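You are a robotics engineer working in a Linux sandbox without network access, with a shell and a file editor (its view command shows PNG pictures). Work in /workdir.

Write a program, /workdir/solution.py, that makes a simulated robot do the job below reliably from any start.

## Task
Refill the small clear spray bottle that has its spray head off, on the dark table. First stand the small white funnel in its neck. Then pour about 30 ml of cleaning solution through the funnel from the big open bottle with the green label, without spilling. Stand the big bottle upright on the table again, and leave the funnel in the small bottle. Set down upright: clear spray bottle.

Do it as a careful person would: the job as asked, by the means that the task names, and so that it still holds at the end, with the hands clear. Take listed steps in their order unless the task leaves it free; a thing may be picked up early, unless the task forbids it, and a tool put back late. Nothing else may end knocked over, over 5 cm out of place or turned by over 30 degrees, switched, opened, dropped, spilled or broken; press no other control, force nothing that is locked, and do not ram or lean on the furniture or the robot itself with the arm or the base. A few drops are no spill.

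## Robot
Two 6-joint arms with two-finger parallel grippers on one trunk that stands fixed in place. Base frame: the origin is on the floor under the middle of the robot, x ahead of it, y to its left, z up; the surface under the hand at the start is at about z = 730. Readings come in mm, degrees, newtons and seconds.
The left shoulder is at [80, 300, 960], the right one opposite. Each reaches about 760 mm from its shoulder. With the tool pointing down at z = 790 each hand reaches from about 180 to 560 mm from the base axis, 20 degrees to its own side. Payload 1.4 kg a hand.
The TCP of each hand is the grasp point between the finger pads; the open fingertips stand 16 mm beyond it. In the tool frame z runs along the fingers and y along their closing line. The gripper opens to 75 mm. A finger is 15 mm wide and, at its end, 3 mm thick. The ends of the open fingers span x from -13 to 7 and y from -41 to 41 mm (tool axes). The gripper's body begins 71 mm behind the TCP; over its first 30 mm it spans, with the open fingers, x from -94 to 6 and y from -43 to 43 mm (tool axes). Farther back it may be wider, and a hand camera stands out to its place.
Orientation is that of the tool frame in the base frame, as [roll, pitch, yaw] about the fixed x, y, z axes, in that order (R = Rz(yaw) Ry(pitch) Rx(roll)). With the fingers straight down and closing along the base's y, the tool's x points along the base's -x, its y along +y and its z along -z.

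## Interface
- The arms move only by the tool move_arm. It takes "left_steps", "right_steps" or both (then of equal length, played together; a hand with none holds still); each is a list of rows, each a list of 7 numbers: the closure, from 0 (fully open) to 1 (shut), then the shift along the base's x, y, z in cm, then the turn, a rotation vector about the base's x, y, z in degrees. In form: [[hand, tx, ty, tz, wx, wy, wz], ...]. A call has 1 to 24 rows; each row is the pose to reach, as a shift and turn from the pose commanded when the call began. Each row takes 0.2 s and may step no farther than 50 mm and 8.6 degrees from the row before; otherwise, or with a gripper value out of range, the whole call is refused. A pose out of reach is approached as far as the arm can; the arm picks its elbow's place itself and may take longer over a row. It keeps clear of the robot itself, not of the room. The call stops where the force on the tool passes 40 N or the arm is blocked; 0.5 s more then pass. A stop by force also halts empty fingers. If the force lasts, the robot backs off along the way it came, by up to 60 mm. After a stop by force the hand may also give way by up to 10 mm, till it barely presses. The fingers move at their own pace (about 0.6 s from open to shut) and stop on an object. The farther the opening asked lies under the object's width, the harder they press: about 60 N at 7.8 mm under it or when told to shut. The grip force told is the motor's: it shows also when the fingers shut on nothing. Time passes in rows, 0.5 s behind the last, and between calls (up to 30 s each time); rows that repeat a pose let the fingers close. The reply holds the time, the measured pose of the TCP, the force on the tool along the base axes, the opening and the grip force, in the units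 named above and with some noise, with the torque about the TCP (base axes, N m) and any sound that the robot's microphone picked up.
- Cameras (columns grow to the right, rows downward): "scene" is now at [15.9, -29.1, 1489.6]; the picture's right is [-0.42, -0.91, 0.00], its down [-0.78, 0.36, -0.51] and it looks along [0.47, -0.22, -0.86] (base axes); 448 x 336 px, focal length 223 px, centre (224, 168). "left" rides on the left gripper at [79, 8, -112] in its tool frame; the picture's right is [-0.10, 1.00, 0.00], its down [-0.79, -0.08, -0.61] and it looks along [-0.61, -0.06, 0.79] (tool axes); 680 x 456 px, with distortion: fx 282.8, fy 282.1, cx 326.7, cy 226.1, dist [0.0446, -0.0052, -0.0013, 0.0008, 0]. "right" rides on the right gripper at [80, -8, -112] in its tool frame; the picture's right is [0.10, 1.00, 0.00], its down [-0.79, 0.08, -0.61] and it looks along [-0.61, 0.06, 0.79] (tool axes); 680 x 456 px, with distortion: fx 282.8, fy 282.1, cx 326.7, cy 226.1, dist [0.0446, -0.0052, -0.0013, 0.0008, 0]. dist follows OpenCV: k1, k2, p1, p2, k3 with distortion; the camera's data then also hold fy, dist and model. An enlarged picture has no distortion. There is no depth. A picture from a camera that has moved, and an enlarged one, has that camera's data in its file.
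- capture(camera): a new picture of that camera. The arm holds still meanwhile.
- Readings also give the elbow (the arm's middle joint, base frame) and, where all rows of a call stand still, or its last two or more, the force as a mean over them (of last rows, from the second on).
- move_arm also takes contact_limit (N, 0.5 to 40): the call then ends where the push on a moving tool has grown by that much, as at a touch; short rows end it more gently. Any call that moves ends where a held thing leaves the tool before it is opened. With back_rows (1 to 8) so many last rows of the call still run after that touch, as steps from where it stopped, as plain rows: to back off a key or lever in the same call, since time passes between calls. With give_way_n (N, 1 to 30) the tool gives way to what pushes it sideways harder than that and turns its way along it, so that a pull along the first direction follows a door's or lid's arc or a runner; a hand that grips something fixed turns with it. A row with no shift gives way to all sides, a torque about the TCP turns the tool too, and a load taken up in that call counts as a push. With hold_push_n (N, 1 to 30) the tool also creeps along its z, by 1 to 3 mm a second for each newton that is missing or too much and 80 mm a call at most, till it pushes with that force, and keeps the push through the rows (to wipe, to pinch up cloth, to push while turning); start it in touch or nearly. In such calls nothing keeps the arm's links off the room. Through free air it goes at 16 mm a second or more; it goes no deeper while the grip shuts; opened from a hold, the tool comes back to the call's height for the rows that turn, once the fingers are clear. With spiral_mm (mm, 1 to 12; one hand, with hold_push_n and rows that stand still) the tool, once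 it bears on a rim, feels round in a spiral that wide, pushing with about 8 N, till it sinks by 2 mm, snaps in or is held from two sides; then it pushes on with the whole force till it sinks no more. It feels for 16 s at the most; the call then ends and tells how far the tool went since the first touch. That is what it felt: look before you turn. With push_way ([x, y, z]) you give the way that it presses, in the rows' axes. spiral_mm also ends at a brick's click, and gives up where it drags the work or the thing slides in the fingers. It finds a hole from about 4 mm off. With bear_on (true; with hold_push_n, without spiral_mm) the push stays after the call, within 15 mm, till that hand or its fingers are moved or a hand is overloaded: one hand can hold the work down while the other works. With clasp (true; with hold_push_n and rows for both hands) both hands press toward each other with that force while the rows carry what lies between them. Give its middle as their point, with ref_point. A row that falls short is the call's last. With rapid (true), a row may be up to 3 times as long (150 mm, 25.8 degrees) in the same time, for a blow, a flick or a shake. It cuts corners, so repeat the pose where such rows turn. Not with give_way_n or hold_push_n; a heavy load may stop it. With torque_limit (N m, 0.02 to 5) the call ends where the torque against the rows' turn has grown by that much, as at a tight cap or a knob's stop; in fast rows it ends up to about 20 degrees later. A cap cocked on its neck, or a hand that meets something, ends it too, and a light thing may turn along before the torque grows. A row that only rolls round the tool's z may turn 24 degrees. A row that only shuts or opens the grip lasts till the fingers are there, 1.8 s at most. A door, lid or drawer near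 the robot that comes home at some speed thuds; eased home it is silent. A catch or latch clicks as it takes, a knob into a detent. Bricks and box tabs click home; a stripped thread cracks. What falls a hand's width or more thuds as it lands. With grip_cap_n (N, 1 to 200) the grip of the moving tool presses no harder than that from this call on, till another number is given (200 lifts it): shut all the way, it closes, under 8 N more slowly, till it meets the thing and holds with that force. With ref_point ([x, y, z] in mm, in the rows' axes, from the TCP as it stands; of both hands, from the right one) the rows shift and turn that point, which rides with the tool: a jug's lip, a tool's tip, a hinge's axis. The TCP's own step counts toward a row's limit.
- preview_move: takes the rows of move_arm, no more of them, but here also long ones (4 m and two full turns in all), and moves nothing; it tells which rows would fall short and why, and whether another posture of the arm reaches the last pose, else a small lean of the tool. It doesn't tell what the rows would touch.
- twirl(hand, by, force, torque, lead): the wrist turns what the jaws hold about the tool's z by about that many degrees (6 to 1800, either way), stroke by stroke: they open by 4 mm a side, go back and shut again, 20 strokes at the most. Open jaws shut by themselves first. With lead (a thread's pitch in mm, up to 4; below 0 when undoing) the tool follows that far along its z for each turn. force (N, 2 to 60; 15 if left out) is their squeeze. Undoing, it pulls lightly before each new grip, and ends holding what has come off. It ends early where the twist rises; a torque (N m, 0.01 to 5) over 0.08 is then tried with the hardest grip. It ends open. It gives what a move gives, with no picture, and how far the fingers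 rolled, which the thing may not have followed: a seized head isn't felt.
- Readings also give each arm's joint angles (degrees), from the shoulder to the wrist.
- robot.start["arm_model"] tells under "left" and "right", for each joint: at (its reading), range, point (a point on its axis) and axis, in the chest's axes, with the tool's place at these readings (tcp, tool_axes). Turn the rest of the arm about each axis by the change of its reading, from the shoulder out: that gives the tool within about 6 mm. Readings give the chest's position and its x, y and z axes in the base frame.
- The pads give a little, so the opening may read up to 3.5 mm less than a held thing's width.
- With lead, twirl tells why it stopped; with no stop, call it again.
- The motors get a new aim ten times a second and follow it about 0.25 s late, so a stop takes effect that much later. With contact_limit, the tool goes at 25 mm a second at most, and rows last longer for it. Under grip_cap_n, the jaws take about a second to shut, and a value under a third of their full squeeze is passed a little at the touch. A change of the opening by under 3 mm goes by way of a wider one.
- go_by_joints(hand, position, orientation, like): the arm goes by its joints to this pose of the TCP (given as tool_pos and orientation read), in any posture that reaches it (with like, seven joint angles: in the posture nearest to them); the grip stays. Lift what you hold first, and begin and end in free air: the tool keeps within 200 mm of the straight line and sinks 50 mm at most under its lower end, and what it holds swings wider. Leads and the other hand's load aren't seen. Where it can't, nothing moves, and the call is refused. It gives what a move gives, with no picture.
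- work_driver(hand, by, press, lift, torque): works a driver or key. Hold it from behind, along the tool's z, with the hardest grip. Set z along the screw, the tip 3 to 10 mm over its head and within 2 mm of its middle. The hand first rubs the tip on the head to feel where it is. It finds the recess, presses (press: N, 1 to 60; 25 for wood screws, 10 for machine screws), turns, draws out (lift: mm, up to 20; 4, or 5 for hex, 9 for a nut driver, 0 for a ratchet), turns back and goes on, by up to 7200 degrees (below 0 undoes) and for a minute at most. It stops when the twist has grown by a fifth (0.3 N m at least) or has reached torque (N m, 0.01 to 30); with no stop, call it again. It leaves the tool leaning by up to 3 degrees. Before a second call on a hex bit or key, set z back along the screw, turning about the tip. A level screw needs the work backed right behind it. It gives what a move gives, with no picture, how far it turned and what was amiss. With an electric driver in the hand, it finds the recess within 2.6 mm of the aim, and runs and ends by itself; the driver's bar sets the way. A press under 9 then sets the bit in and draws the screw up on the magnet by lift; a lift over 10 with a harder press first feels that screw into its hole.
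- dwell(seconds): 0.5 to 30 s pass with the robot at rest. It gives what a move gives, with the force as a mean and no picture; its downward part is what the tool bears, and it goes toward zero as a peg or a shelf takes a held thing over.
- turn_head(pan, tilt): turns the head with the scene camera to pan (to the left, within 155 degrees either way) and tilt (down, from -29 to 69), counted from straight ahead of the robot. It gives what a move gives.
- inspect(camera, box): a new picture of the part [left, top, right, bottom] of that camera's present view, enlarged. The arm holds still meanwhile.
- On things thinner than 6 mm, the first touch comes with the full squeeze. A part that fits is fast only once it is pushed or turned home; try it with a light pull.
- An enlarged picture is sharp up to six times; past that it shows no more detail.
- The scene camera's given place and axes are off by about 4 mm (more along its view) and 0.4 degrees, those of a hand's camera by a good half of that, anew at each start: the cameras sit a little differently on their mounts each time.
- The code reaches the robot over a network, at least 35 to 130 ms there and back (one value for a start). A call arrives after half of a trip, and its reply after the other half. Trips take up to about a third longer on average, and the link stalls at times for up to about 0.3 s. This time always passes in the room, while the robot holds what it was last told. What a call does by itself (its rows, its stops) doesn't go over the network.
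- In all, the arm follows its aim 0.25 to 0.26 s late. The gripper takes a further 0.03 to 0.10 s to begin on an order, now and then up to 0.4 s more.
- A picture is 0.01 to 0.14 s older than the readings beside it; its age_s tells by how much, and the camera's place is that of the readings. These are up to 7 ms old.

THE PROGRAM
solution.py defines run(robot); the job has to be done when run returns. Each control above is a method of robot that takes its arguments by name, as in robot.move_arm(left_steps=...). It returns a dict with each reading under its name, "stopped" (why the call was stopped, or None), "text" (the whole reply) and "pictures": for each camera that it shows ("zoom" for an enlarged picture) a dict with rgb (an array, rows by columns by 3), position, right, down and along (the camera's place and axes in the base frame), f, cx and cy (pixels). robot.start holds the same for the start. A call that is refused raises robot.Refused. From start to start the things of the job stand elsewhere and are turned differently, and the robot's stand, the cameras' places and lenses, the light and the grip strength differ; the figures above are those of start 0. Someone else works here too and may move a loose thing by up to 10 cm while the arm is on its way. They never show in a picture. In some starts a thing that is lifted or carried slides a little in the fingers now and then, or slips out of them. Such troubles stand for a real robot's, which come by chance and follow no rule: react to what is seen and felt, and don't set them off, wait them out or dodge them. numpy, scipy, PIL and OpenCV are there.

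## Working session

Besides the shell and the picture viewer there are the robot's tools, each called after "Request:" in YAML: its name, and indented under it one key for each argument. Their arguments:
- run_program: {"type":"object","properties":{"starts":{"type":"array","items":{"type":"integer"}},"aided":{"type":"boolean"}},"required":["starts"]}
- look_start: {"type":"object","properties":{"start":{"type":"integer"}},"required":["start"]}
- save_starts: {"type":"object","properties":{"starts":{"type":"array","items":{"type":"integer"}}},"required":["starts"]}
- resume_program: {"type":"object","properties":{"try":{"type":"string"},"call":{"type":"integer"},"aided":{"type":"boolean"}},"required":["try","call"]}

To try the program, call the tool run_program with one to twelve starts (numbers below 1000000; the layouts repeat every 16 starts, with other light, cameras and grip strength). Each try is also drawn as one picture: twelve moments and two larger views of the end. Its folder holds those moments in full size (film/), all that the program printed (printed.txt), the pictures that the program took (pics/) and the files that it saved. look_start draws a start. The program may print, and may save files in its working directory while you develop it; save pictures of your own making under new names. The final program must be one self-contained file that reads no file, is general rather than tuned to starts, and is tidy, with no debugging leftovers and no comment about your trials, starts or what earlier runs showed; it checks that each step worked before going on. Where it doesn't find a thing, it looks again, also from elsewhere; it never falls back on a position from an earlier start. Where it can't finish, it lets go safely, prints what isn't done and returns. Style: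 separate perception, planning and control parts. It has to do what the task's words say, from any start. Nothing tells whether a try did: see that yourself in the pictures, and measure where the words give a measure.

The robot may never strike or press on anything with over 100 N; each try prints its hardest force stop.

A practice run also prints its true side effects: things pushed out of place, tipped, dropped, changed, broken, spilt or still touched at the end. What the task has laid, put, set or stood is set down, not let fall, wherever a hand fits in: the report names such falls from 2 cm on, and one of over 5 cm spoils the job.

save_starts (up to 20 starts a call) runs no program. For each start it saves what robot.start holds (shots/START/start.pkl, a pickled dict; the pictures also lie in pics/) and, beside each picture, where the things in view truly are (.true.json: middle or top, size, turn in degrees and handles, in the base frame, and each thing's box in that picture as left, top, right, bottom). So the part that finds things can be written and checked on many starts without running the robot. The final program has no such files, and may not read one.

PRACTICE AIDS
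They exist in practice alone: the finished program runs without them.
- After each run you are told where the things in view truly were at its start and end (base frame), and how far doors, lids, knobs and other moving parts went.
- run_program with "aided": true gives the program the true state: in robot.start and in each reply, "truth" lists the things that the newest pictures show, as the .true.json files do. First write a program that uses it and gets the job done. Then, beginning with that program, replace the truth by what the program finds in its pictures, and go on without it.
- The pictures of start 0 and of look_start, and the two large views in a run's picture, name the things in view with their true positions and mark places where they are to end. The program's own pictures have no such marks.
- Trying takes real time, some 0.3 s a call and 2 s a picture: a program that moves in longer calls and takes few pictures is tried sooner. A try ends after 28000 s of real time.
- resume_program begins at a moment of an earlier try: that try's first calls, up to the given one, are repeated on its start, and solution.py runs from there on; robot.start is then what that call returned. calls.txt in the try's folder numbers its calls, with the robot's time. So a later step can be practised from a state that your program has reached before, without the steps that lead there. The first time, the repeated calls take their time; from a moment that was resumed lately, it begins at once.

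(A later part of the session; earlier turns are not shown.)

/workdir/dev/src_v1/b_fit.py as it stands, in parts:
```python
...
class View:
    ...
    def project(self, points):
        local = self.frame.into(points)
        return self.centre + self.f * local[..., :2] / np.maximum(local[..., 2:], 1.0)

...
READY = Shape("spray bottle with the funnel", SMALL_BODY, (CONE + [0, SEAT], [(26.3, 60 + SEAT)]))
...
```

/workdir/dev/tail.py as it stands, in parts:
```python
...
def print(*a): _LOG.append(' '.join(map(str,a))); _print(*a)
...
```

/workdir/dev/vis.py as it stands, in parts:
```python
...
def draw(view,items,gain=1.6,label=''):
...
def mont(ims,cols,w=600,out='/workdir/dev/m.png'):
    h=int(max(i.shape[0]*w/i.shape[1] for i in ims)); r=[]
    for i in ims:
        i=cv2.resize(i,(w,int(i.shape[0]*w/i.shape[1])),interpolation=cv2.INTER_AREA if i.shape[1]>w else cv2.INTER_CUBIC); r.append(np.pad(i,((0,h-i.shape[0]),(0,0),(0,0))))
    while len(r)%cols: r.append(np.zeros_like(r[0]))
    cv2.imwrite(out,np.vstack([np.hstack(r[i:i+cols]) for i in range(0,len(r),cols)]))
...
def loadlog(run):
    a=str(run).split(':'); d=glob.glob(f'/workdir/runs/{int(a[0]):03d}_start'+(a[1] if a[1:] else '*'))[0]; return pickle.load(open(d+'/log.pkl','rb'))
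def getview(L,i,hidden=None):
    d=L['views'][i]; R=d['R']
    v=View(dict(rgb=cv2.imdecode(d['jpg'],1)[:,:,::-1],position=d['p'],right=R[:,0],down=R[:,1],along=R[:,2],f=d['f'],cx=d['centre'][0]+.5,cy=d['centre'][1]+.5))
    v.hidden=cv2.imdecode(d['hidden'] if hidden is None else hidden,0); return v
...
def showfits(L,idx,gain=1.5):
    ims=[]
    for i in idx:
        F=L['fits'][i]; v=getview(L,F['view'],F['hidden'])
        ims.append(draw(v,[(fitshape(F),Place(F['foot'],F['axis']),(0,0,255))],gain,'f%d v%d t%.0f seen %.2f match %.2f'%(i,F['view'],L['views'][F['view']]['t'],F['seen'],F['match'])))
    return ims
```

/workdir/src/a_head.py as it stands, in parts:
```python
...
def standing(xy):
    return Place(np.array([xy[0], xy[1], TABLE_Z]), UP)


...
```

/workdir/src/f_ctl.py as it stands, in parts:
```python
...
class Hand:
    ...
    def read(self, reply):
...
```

Request:
run_program:
  starts: [41,43]
  aided: true

```text
start 41: the program ran to its end; ended at 97 s after 53 calls; force stops 0; side effects: none; picture: runs/020_start41/film.png
truly, at the start (base frame, mm): small white funnel middle [203.0, -4.0, 760.0], turned 0.0 degrees; white-topped spray bottle middle [481.0, -194.0, 777.0], turned 100.0 degrees; solution bottle middle [693.0, -333.0, 808.0], turned 118.0 degrees; dark table top [600.0, 192.0, 730.0], turned -180.0 degrees; pink spray button middle [449.0, -281.0, 837.0], slid to -0.0 (shut 0.0, open 5.0); pink spray head middle [449.0, -281.0, 805.0], turned -140.0 degrees; purple spray button middle [506.0, -273.0, 837.0], slid to -0.0 (shut 0.0, open 5.0); purple spray head middle [506.0, -273.0, 805.0], turned -30.0 degrees; pink-topped spray bottle middle [449.0, -281.0, 776.0], turned -140.0 degrees; dip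 tube of the pink head middle [452.0, -279.0, 756.0], turned to -0.1 degrees (shut -32.0, open 32.0); dip tube of the white head middle [390.0, -251.0, 736.0], turned to 0.1 degrees (shut -32.0, open 32.0); purple-topped spray bottle middle [506.0, -273.0, 776.0], turned -30.0 degrees; white spray head middle [344.0, -273.0, 740.0], turned 117.0 degrees; white spray button middle [316.0, -287.0, 740.0], slid to -0.0 (shut 0.0, open 5.0); blue spray head middle [470.0, 550.0, 805.0], turned 0.0 degrees; blue-topped spray bottle middle [470.0, 550.0, 776.0], turned 0.0 degrees
truly, at the end (base frame, mm): small white funnel middle [262.0, -40.0, 760.0], turned 0.0 degrees; white-topped spray bottle middle [481.0, -194.0, 777.0], turned 100.0 degrees; solution bottle middle [693.0, -333.0, 808.0], turned 118.0 degrees; dark table top [600.0, 192.0, 730.0], turned -180.0 degrees; white spray head middle [344.0, -273.0, 740.0], turned 117.0 degrees; dip tube of the white head middle [390.0, -251.0, 736.0], turned to 0.1 degrees (shut -32.0, open 32.0); white spray button middle [316.0, -287.0, 740.0], slid to -0.0 (shut 0.0, open 5.0); pink spray button middle [449.0, -281.0, 837.0], slid to -0.0 (shut 0.0, open 5.0); pink spray head middle [449.0, -281.0, 805.0], turned -140.0 degrees; pink-topped spray bottle middle [449.0, -281.0, 776.0], turned -140.0 degrees; dip tube of the pink head middle [452.0, -279.0, 756.0], turned to -0.1 degrees (shut -32.0, open 32.0); purple spray button middle [506.0, -273.0, 837.0], slid to -0.0 (shut 0.0, open 5.0); purple spray head middle [506.0, -273.0, 805.0], turned -30.0 degrees; purple-topped spray bottle middle [506.0, -273.0, 776.0], turned -30.0 degrees
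truly, parts that move: pink spray button slides from 0 (shut) to 5 (open) mm: -0 at the start, -0 to -0 on the way, -0 at the end; purple spray button slides from 0 (shut) to 5 (open) mm: -0 at the start, -0 to -0 on the way, -0 at the end; dip tube of the pink head turns from -32 (shut) to 32 (open) degrees: -0.1 at the start, -0.1 to -0.1 on the way, -0.1 at the end; dip tube of the white head turns from -32 (shut) to 32 (open) degrees: 0.1 at the start, 0.1 to 0.1 on the way, 0.1 at the end; white spray button slides from 0 (shut) to 5 (open) mm: -0 at the start, -0 to -0 on the way, -0 at the end; flip lid of the solution bottle turns from 0 (shut) to 150 (open) degrees: -0 at the start, -0 to -0 on the way, -0 at the end; dip tube of the purple head turns from -32 (shut) to 32 (open) degrees: -0.1 at the start, -0.1 to -0.1 on the way, -0.1 at the end
Trouble: the funnel seems to have been moved.
Trouble: the left arm can't reach [278. -49. 916.].
Trouble: the left arm can't reach [278. -49. 916.].
Trouble: the left arm can't reach [278. -49. 916.].
Trouble: the left arm can't reach [278. -49. 916.].
Trouble: the left arm can't reach [278. -49. 916.].
Trouble: the left arm can't reach [278. -49. 916.].
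Trouble: the left arm can't reach [278. -49. 916.].
Trouble: the left arm can't reach [278. -49. 916.].
Trouble: the left arm can't reach [278. -49. 916.].
Trouble: the left arm can't reach [278. -49. 916.].
Trouble: the left arm can't reach [278. -49. 916.].
Trouble: the left arm can't reach [278. -49. 916.].
Trouble: the left arm can't reach [278. -49. 916.].
Not done: the funnel isn't seen in the spray bottle; only 0 ml have been poured.
real 196 cpu 41

start 43: the program ran to its end; ended at 388 s after 212 calls; force stops 0; side effects: none; picture: runs/020_start43/film.png
truly, at the start (base frame, mm): small white funnel middle [588.0, 36.0, 760.0], turned -113.0 degrees; white-topped spray bottle middle [564.0, -82.0, 777.0], turned -1.0 degrees; solution bottle middle [753.0, -231.0, 808.0], turned 94.0 degrees; dark table top [600.0, 242.0, 730.0], turned 180.0 degrees; blue spray button middle [470.0, 600.0, 837.0], slid to -0.0 (shut 0.0, open 5.0); blue spray head middle [470.0, 600.0, 805.0], turned 0.0 degrees; blue-topped spray bottle middle [470.0, 600.0, 776.0], turned 0.0 degrees; white spray button middle [522.0, -310.0, 740.0], slid to -0.0 (shut 0.0, open 5.0); pink spray button middle [625.0, -231.0, 837.0], slid to -0.0 (shut 0.0, open 5.0)
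truly, at the end (base frame, mm): small white funnel middle [564.0, -82.0, 828.0], turned -117.0 degrees; white-topped spray bottle middle [564.0, -82.0, 777.0], turned 0.0 degrees; solution bottle middle [753.0, -231.0, 808.0], turned 94.0 degrees; dark table top [600.0, 242.0, 730.0], turned 180.0 degrees
truly, parts that move: blue spray button slides from 0 (shut) to 5 (open) mm: -0 at the start, -0 to -0 on the way, -0 at the end; white spray button slides from 0 (shut) to 5 (open) mm: -0 at the start, -0 to -0 on the way, -0 at the end; pink spray button slides from 0 (shut) to 5 (open) mm: -0 at the start, -0 to -0 on the way, -0 at the end; purple spray button slides from 0 (shut) to 5 (open) mm: -0 at the start, -0 to -0 on the way, -0 at the end; dip tube of the pink head turns from -32 (shut) to 32 (open) degrees: -0.1 at the start, -0.1 to -0.1 on the way, -0.1 at the end; dip tube of the purple head turns from -32 (shut) to 32 (open) degrees: -0.1 at the start, -0.1 to -0.1 on the way, -0.1 at the end; dip tube of the white head turns from -32 (shut) to 32 (open) degrees: -0.1 at the start, -0.1 to -0.1 on the way, -0.1 at the end; flip lid of the solution bottle turns from 0 (shut) to 150 (open) degrees: -0 at the start, -0 to -0 on the way, -0 at the end
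Trouble: the funnel isn't where it was.
Trouble: the funnel isn't where it was.
Trouble: the funnel isn't where it was.
Trouble: the funnel isn't where it was.
Trouble: the funnel isn't where it was.
Trouble: the funnel isn't where it was.
Trouble: the funnel isn't where it was.
Trouble: the funnel isn't where it was.
Trouble: the funnel isn't where it was.
Trouble: the funnel isn't where it was.
Trouble: the funnel isn't where it was.
Not done: the funnel isn't seen in the spray bottle; only 0 ml have been poured.
real 786 cpu 210
```

```bash
cd /workdir; cut -c1-200 runs/020_start41/log.txt | head -40; echo; cut -c1-200 runs/020_start43/log.txt | head -50
```

```text
 10.3 #12 f23 v2 survey [('capped bottle', [509.0, -273.0]), ('capped bottle', [452.0, -281.0]), ('spray bottle', [483.0, -193.0]), ('solution bottle', [697.0, -332.0]), ('funnel', [203.0, -2.0])]
 10.3 #12 f23 v2 plan None
 10.3 #12 f23 v2 plan ['right', '4 Grip(yaw=(15), pitch=110, height=61.0, pad=(-4, 0, 0))', array([ 60.6, -35. ,   0. ])]
 29.5 #13 f23 v2 travel right [ 292.2 -295.  1127.9] lag [-0.  -0.5  0.2  0.4 -0.1 -0.1]
 29.5 #14 f24 v3 calibrate True [  78.6   -8.9 -113.8] s1.00 m1.00
 34.9 #15 f24 v3 travel right [199.5  -3.7 901.4] lag [-0.  -0.2  0.4 -0.4  0.3 -0.1]
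 34.9 #16 f26 v4 sight right funnel [195.   16.2 729.4] [1.5 2.8] s1.00 m0.96 F[203, -4, 760] t0
 37.4 #18 f28 v5 sight right funnel [195.6  19.1 727.7] [-1.6 -3.2] s1.00 m1.00 F[203, -4, 760] t0
Trouble: the funnel seems to have been moved.
 44.9 #20 f28 v5 travel right [ 222.5 -294.7 1088.4] lag [ 0.4 -0.6  0.6  0.   0.4  0.3]
 46.0 #28 f51 v7 survey [('capped bottle', [509.0, -273.0]), ('solution bottle', [697.0, -333.0]), ('capped bottle', [452.0, -281.0]), ('spray bottle', [483.0, -193.0]), ('funnel', [204.0, -2.0])]
 46.0 #28 f51 v7 plan None
 46.0 #28 f51 v7 plan ['left', '4 Grip(yaw=(-15), pitch=110, height=61.0, pad=(-4, 0, 0))', array([ 60.6, -35. ,   0. ])]
 66.7 #29 f51 v7 travel left [ 292.5  294.3 1128.2] lag [ 0.2 -0.6  0.3  0.2 -0.   0. ]
 66.7 #30 f52 v8 calibrate True [  74.4    8.2 -109.7] s1.00 m0.95
 72.2 #31 f52 v8 travel left [199.9  -2.7 902.6] lag [ 0.2 -0.1 -0.1 -0.2  0.2  0.3]
 72.2 #32 f54 v9 sight left funnel [206.1 -10.3 729.1] [-2.   0.5] s1.00 m1.00 F[203, -4, 760] t0
 74.5 #34 f56 v10 sight left funnel [204.7 -10.8 729.4] [-2.4  0.6] s1.00 m1.00 F[203, -4, 760] t0
 76.2 #36 f58 v11 sight left funnel [203.7 -10.6 729.5] [-2.4  0.7] s1.00 m0.99 F[203, -4, 760] t0
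 77.7 #38 f60 v12 sight left funnel [202.5 -11.1 729.8] [-2.5  0.8] s1.00 m1.00 F[203, -4, 760] t0
 79.1 #40 f62 v13 sight left funnel [202.4 -11.1 729.8] [-2.6  0.7] s1.00 m1.00 F[203, -4, 760] t0
 82.7 #43 f64 v14 held [-7.3 -0.1  1.6] [ 22.2  -0.2 -52.8] s0.64 m1.00 open 49.6 8.3 | at [203.1 -10.2 758.2] t5.3 F[203, -3, 760] t0
 86.8 #46 f66 v15 held [-7.3 -0.1  1.5] [ 22.2  -0.1 -52.8] s0.66 m1.00 open 49.6 8.2 | at [261.9 -45.6 770.3] t4.8 F[261, -40, 772] t0
 86.8 #47 f68 v16 held [-7.3 -0.1  1.5] [ 22.2  -0.1 -52.8] s0.66 m1.00 open 49.6 8.2 | at [261.9 -45.6 770.3] t4.8 F[261, -40, 772] t0
Trouble: the left arm can't reach [278. -49. 916.].
Trouble: the left arm can't reach [278. -49. 916.].
Trouble: the left arm can't reach [278. -49. 916.].
Trouble: the left arm can't reach [278. -49. 916.].
Trouble: the left arm can't reach [278. -49. 916.].
Trouble: the left arm can't reach [278. -49. 916.].
Trouble: the left arm can't reach [278. -49. 916.].
Trouble: the left arm can't reach [278. -49. 916.].
Trouble: the left arm can't reach [278. -49. 916.].
Trouble: the left arm can't reach [278. -49. 916.].
Trouble: the left arm can't reach [278. -49. 916.].
Trouble: the left arm can't reach [278. -49. 916.].
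Trouble: the left arm can't reach [278. -49. 916.].
Not done: the funnel isn't seen in the spray bottle; only 0 ml have been poured.

  6.3 #13 f23 v2 survey [('spray bottle', [567.0, -75.0]), ('capped bottle', [627.0, -223.0]), ('solution bottle', [758.0, -224.0]), ('capped bottle', [683.0, -215.0]), ('funnel', [591.0, 43.0])]
  6.3 #13 f23 v2 plan ['right', '15 Grip(yaw=(30), pitch=50, height=57.0, pad=(-4, 0, 0))', '28 30']
 24.1 #14 f23 v2 travel right [ 293.4 -296.1 1128.4] lag [ 0.1 -0.4  0.2  0.1  0.6  0.2]
 24.1 #15 f24 v3 calibrate True [  78.4   -6.2 -115.4] s1.00 m0.98
 31.0 #17 f24 v3 travel right [590.4  44.2 900.6] lag [ 0.1  0.3 -1.5  0.2 -0.1  0.2]
 31.0 #18 f26 v4 sight right funnel [593.6  45.7 734.7] [-0.7 -2. ] s0.39 m0.93 F[588, 36, 760] t0
 33.3 #20 f28 v5 sight right funnel [592.6  41.1 738.5] [-1.3 -1.2] s1.00 m0.94 F[588, 36, 760] t0
 35.2 #22 f30 v6 sight right funnel [589.9  42.6 736.5] [-1.3 -1. ] s1.00 m0.89 F[588, 36, 760] t0
 36.9 #24 f32 v7 sight right funnel [589.4  43.3 736.2] [-1.1 -0.8] s1.00 m0.87 F[588, 36, 760] t0
 38.3 #26 f34 v8 sight right funnel [589.3  43.4 736.3] [-1.  -0.8] s1.00 m0.90 F[588, 36, 760] t0
 42.1 #29 f36 v9 held [-5.  -0.  -0.2] [-37.1  -0.8 -43.6] s0.81 m0.84 open 50.0 10.0 | at [588.8  42.7 766.5] t1.1 F[588, 36, 760] t0
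 48.9 #32 f36 v9 travel right [564.3 -78.5 919.6] lag [-0.2  0.3  0.1 -0.1  0.1 -0.1]
 48.9 #33 f38 v10 held [-4.7  0.3 -0.5] [-37.2  -0.4 -43.6] s0.81 m0.88 open 50.0 9.7 | at [567.  -76.8 896. ] t0.6 F[564, -79, 891] t1
 48.9 #33 f40 v10 tip [-0.8  2.7 35.9] small [569.5 -78.8 736.1] [-0.8 -0.4] s0.30 m0.98 S[564, -82, 777] t0
 50.8 #35 f42 v11 held [-4.7  0.3 -0.4] [-37.1  -0.5 -43.7] s0.81 m0.84 open 50.0 10.0 | at [565.8 -80.3 877. ] t0.2 F[563, -83, 872] t1
 50.8 #35 f44 v11 tip [-1.6 -0.7 17.2] small [569.3 -78.6 735.8] [-1.  -0.5] s0.37 m0.98 S[564, -82, 777] t0
 52.7 #37 f46 v12 held [-4.7  0.2 -0.5] [-37.2  -0.5 -43.6] s0.81 m0.82 open 50.0 9.5 | at [568.  -80.1 866.4] t1.1 F[565, -82, 862] t0
 52.7 #37 f48 v12 tip [1.2 0.  7.4] small [569.  -78.9 734.9] [-1.  -0.5] s0.36 m0.98 S[564, -82, 777] t0
 54.2 #39 f50 v13 held [-4.6  0.2 -0.6] [-37.1  -0.5 -43.6] s0.81 m0.83 open 50.0 9.8 | at [566.4 -80.9 862.9] t1.0 F[563, -83, 858] t0
 54.2 #39 f52 v13 tip [ 0.  -0.3  2.7] small [571.4 -77.5 736.3] [-2.7 -1.7] s0.42 m0.89 S[564, -82, 777] t0
 56.5 #41 f54 v14 held [-4.7  0.2 -0.5] [-37.1  -0.5 -43.6] s0.81 m0.70 open 50.0 9.4 | at [565.  -81.1 850.3] t3.1 F[562, -84, 845] t2
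 56.5 #41 f56 v14 tip [ -0.6  -0.4 -10.1] small [569.1 -78.9 736.5] [-1.4 -0.7] s0.52 m0.97 S[564, -82, 777] t0
 58.7 #43 f58 v15 held [-4.8  0.2 -0.3] [-37.1  -0.5 -43.6] s0.81 m0.70 open 50.0 9.5 | at [566.6 -80.7 836.4] t1.3 F[564, -84, 832] t1
 58.7 #43 f60 v15 tip [  1.1  -1.1 -23. ] small [567.6 -78.2 735.4] [-1.2 -0.9] s0.66 m0.90 S[564, -83, 777] t0
 69.6 #47 f60 v15 travel right [ 223.2 -295.6 1090.8] lag [ 0.1 -0.4 -0.   0.2  0.3  0.4]
 70.7 #58 f83 v17 survey [('spray bottle', [567.0, -75.0]), ('capped bottle', [627.0, -223.0]), ('solution bottle', [758.0, -224.0]), ('capped bottle', [683.0, -215.0]), ('funnel', [625.0, -88.0])]
 70.7 #58 f83 v17 plan ['right', '-20 Grip(yaw=(0), pitch=50, height=57.0, pad=(-4, 0, 0))', '28 30']
 92.2 #59 f83 v17 travel right [622.8 -87.3 895.1] lag [ 0.1  0.4 -1.   0.6  0.2 -0. ]
Trouble: the funnel isn't where it was.
 98.0 #62 f87 v19 travel right [ 222.9 -295.  1092.1] lag [ 0.3 -0.7 -0.1  0.1  0.4  0.4]
 99.1 #73 f110 v21 survey [('spray bottle', [567.0, -75.0]), ('capped bottle', [627.0, -223.0]), ('capped bottle', [683.0, -215.0]), ('solution bottle', [759.0, -224.0]), ('funnel', [625.0, -88.0])]
 99.1 #73 f110 v21 plan ['right', '-25 Grip(yaw=(0), pitch=50, height=57.0, pad=(-4, 0, 0))', '28 30']
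118.8 #74 f110 v21 travel right [622.7 -88.9 896.2] lag [-0.2  0.  -0.4  0.3 -0.2 -0.1]
Trouble: the funnel isn't where it was.
124.5 #77 f114 v23 travel right [ 222.1 -295.3 1091.6] lag [ 0.1 -1.   0.2  0.1  0.3  0.2]
125.5 #88 f137 v25 survey [('spray bottle', [567.0, -75.0]), ('capped bottle', [627.0, -223.0]), ('solution bottle', [758.0, -224.0]), ('capped bottle', [683.0, -215.0]), ('funnel', [625.0, -88.0])]
125.5 #88 f137 v25 plan ['right', '-25 Grip(yaw=(0), pitch=50, height=57.0, pad=(-4, 0, 0))', '28 30']
145.7 #89 f137 v25 travel right [626.9 -87.6 897. ] lag [-0.2  0.2 -0.5 -0.7 -0.2  0. ]
Trouble: the funnel isn't where it was.
151.7 #92 f141 v27 travel right [ 222.9 -294.9 1091.5] lag [ 0.  -0.7  0.   0.1  0.   0.3]
152.7 #103 f164 v29 survey [('capped bottle', [627.0, -223.0]), ('spray bottle', [567.0, -75.0]), ('capped bottle', [683.0, -215.0]), ('solution bottle', [759.0, -224.0]), ('funnel', [625.0, -88.0])]
152.7 #103 f164 v29 plan ['right', '-25 Grip(yaw=(0), pitch=50, height=57.0, pad=(-4, 0, 0))', '28 30']
172.3 #104 f164 v29 travel right [625.2 -87.8 897.5] lag [-0.1  0.4 -1.1  0.2 -0.1 -0.1]
Trouble: the funnel isn't where it was.
178.1 #107 f168 v31 travel right [ 223.8 -295.2 1092.7] lag [ 0.  -0.5 -0.3  0.1  0.1  0.1]
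179.2 #118 f191 v33 survey [('spray bottle', [567.0, -75.0]), ('capped bottle', [627.0, -223.0]), ('capped bottle', [683.0, -215.0]), ('solution bottle', [759.0, -224.0]), ('funnel', [625.0, -88.0])]
179.2 #118 f191 v33 plan ['right', '-25 Grip(yaw=(0), pitch=50, height=57.0, pad=(-4, 0, 0))', '28 30']
201.6 #119 f191 v33 travel right [623.8 -88.8 895.8] lag [-0.1  0.5 -1.3  0.8  0.  -0.3]
Trouble: the funnel isn't where it was.
207.5 #122 f195 v35 travel right [ 223.8 -294.4 1091.8] lag [ 0.3 -0.3 -0.2  0.2  0.2  0.5]
```

View /workdir/runs/020_start41/film.png

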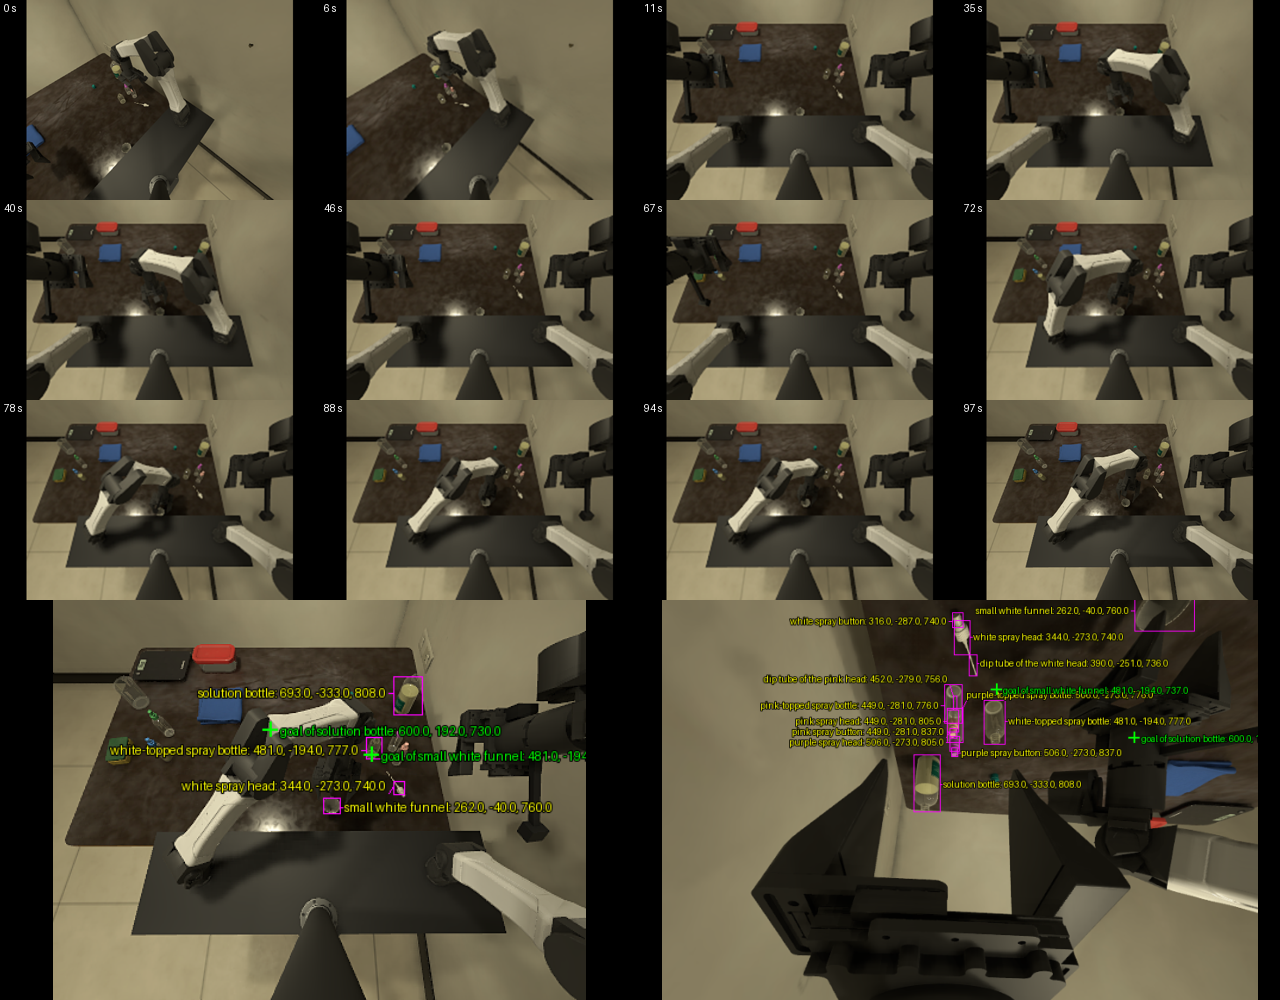

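```bash
cd /workdir; cat > /tmp/v.py <<'E'
exec(open('/workdir/dev/vis.py').read())
L=loadlog('20:43')
for i in range(60,83):
    F=L['fits'][i]; print(i,F['view'],F['shape'],F['foot'],np.degrees(F['axis'][:2]),'%.2f %.2f'%(F['seen'],F['match']))
v=getview(L,17); v.hidden[:]=0; print(v.size)
c=v.project(np.array([567,-75,800.])).astype(int); 
ims=[]
for items in ([],[(READY,standing((567,-75)),(0,0,255))]):
    im=draw(v,items,2.0); ims.append(im[c[1]-90:c[1]+90,c[0]-90:c[0]+90])
ims+=showfits(L,[40,52,60])
mont(ims,3,420)
E
python3 /tmp/v.py
```

```text
60 16 funnel [624.53 -88.01 730.22] [-1.08 -0.03] 1.00 0.62
61 16 funnel [ 664.99 -218.97  729.84] [-0.26 -0.41] 1.00 0.40
62 16 funnel [ 735.2  -211.17  730.24] [-0.55  0.16] 1.00 0.49
63 16 spray bottle [566.35 -74.92 728.81] [-0.78  0.05] 1.00 0.92
64 16 spray bottle [ 629.06 -220.89  729.91] [0.07 0.34] 1.00 0.50
65 16 spray bottle [ 682.33 -218.56  729.73] [0.16 0.67] 1.00 0.50
66 16 spray bottle with the funnel [566.51 -74.55 728.48] [-0.35 -0.92] 1.00 0.88
67 16 spray bottle with the funnel [ 626.2  -219.41  729.75] [-0.05  0.09] 1.00 0.47
68 16 spray bottle with the funnel [ 683.48 -217.9   729.89] [-0.36 -0.43] 1.00 0.39
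69 16 solution bottle [ 756.4  -223.35  727.13] [-0.7  -0.04] 1.00 0.89
70 16 solution bottle [ 790.91 -234.13  731.09] [-0.49 -0.12] 1.00 0.29
71 16 solution bottle [ 709.47 -211.91  730.16] [0.5  0.25] 1.00 0.30
72 16 capped bottle [ 626.65 -222.95  729.68] [-1.11  0.29] 1.00 0.91
73 16 capped bottle [ 683.15 -214.99  729.82] [-1.01  0.28] 1.00 0.89
74 16 capped bottle [562.92 -76.73 730.69] [ 0.77 -0.34] 1.00 0.47
75 16 capped bottle [ 711.77 -241.77  729.71] [-0.56 -0.67] 1.00 0.32
76 16 capped bottle [ 754.58 -206.9   729.96] [-0.21  0.28] 1.00 0.43
77 16 capped bottle [ 781.83 -248.34  730.1 ] [ 0.45 -0.76] 1.00 0.39
78 16 spray bottle [567.06 -75.03 727.94] [-0.91  0.1 ] 1.00 0.93
79 16 capped bottle [ 626.57 -222.91  729.89] [-1.26  0.33] 1.00 0.91
80 16 solution bottle [ 758.19 -223.77  725.37] [-0.55 -0.14] 1.00 0.89
81 16 capped bottle [ 683.02 -214.97  729.98] [-1.19  0.35] 0.76 0.88
82 16 funnel [625.02 -87.81 730.71] [-1.91  0.02] 0.68 0.68
(680, 455)
```

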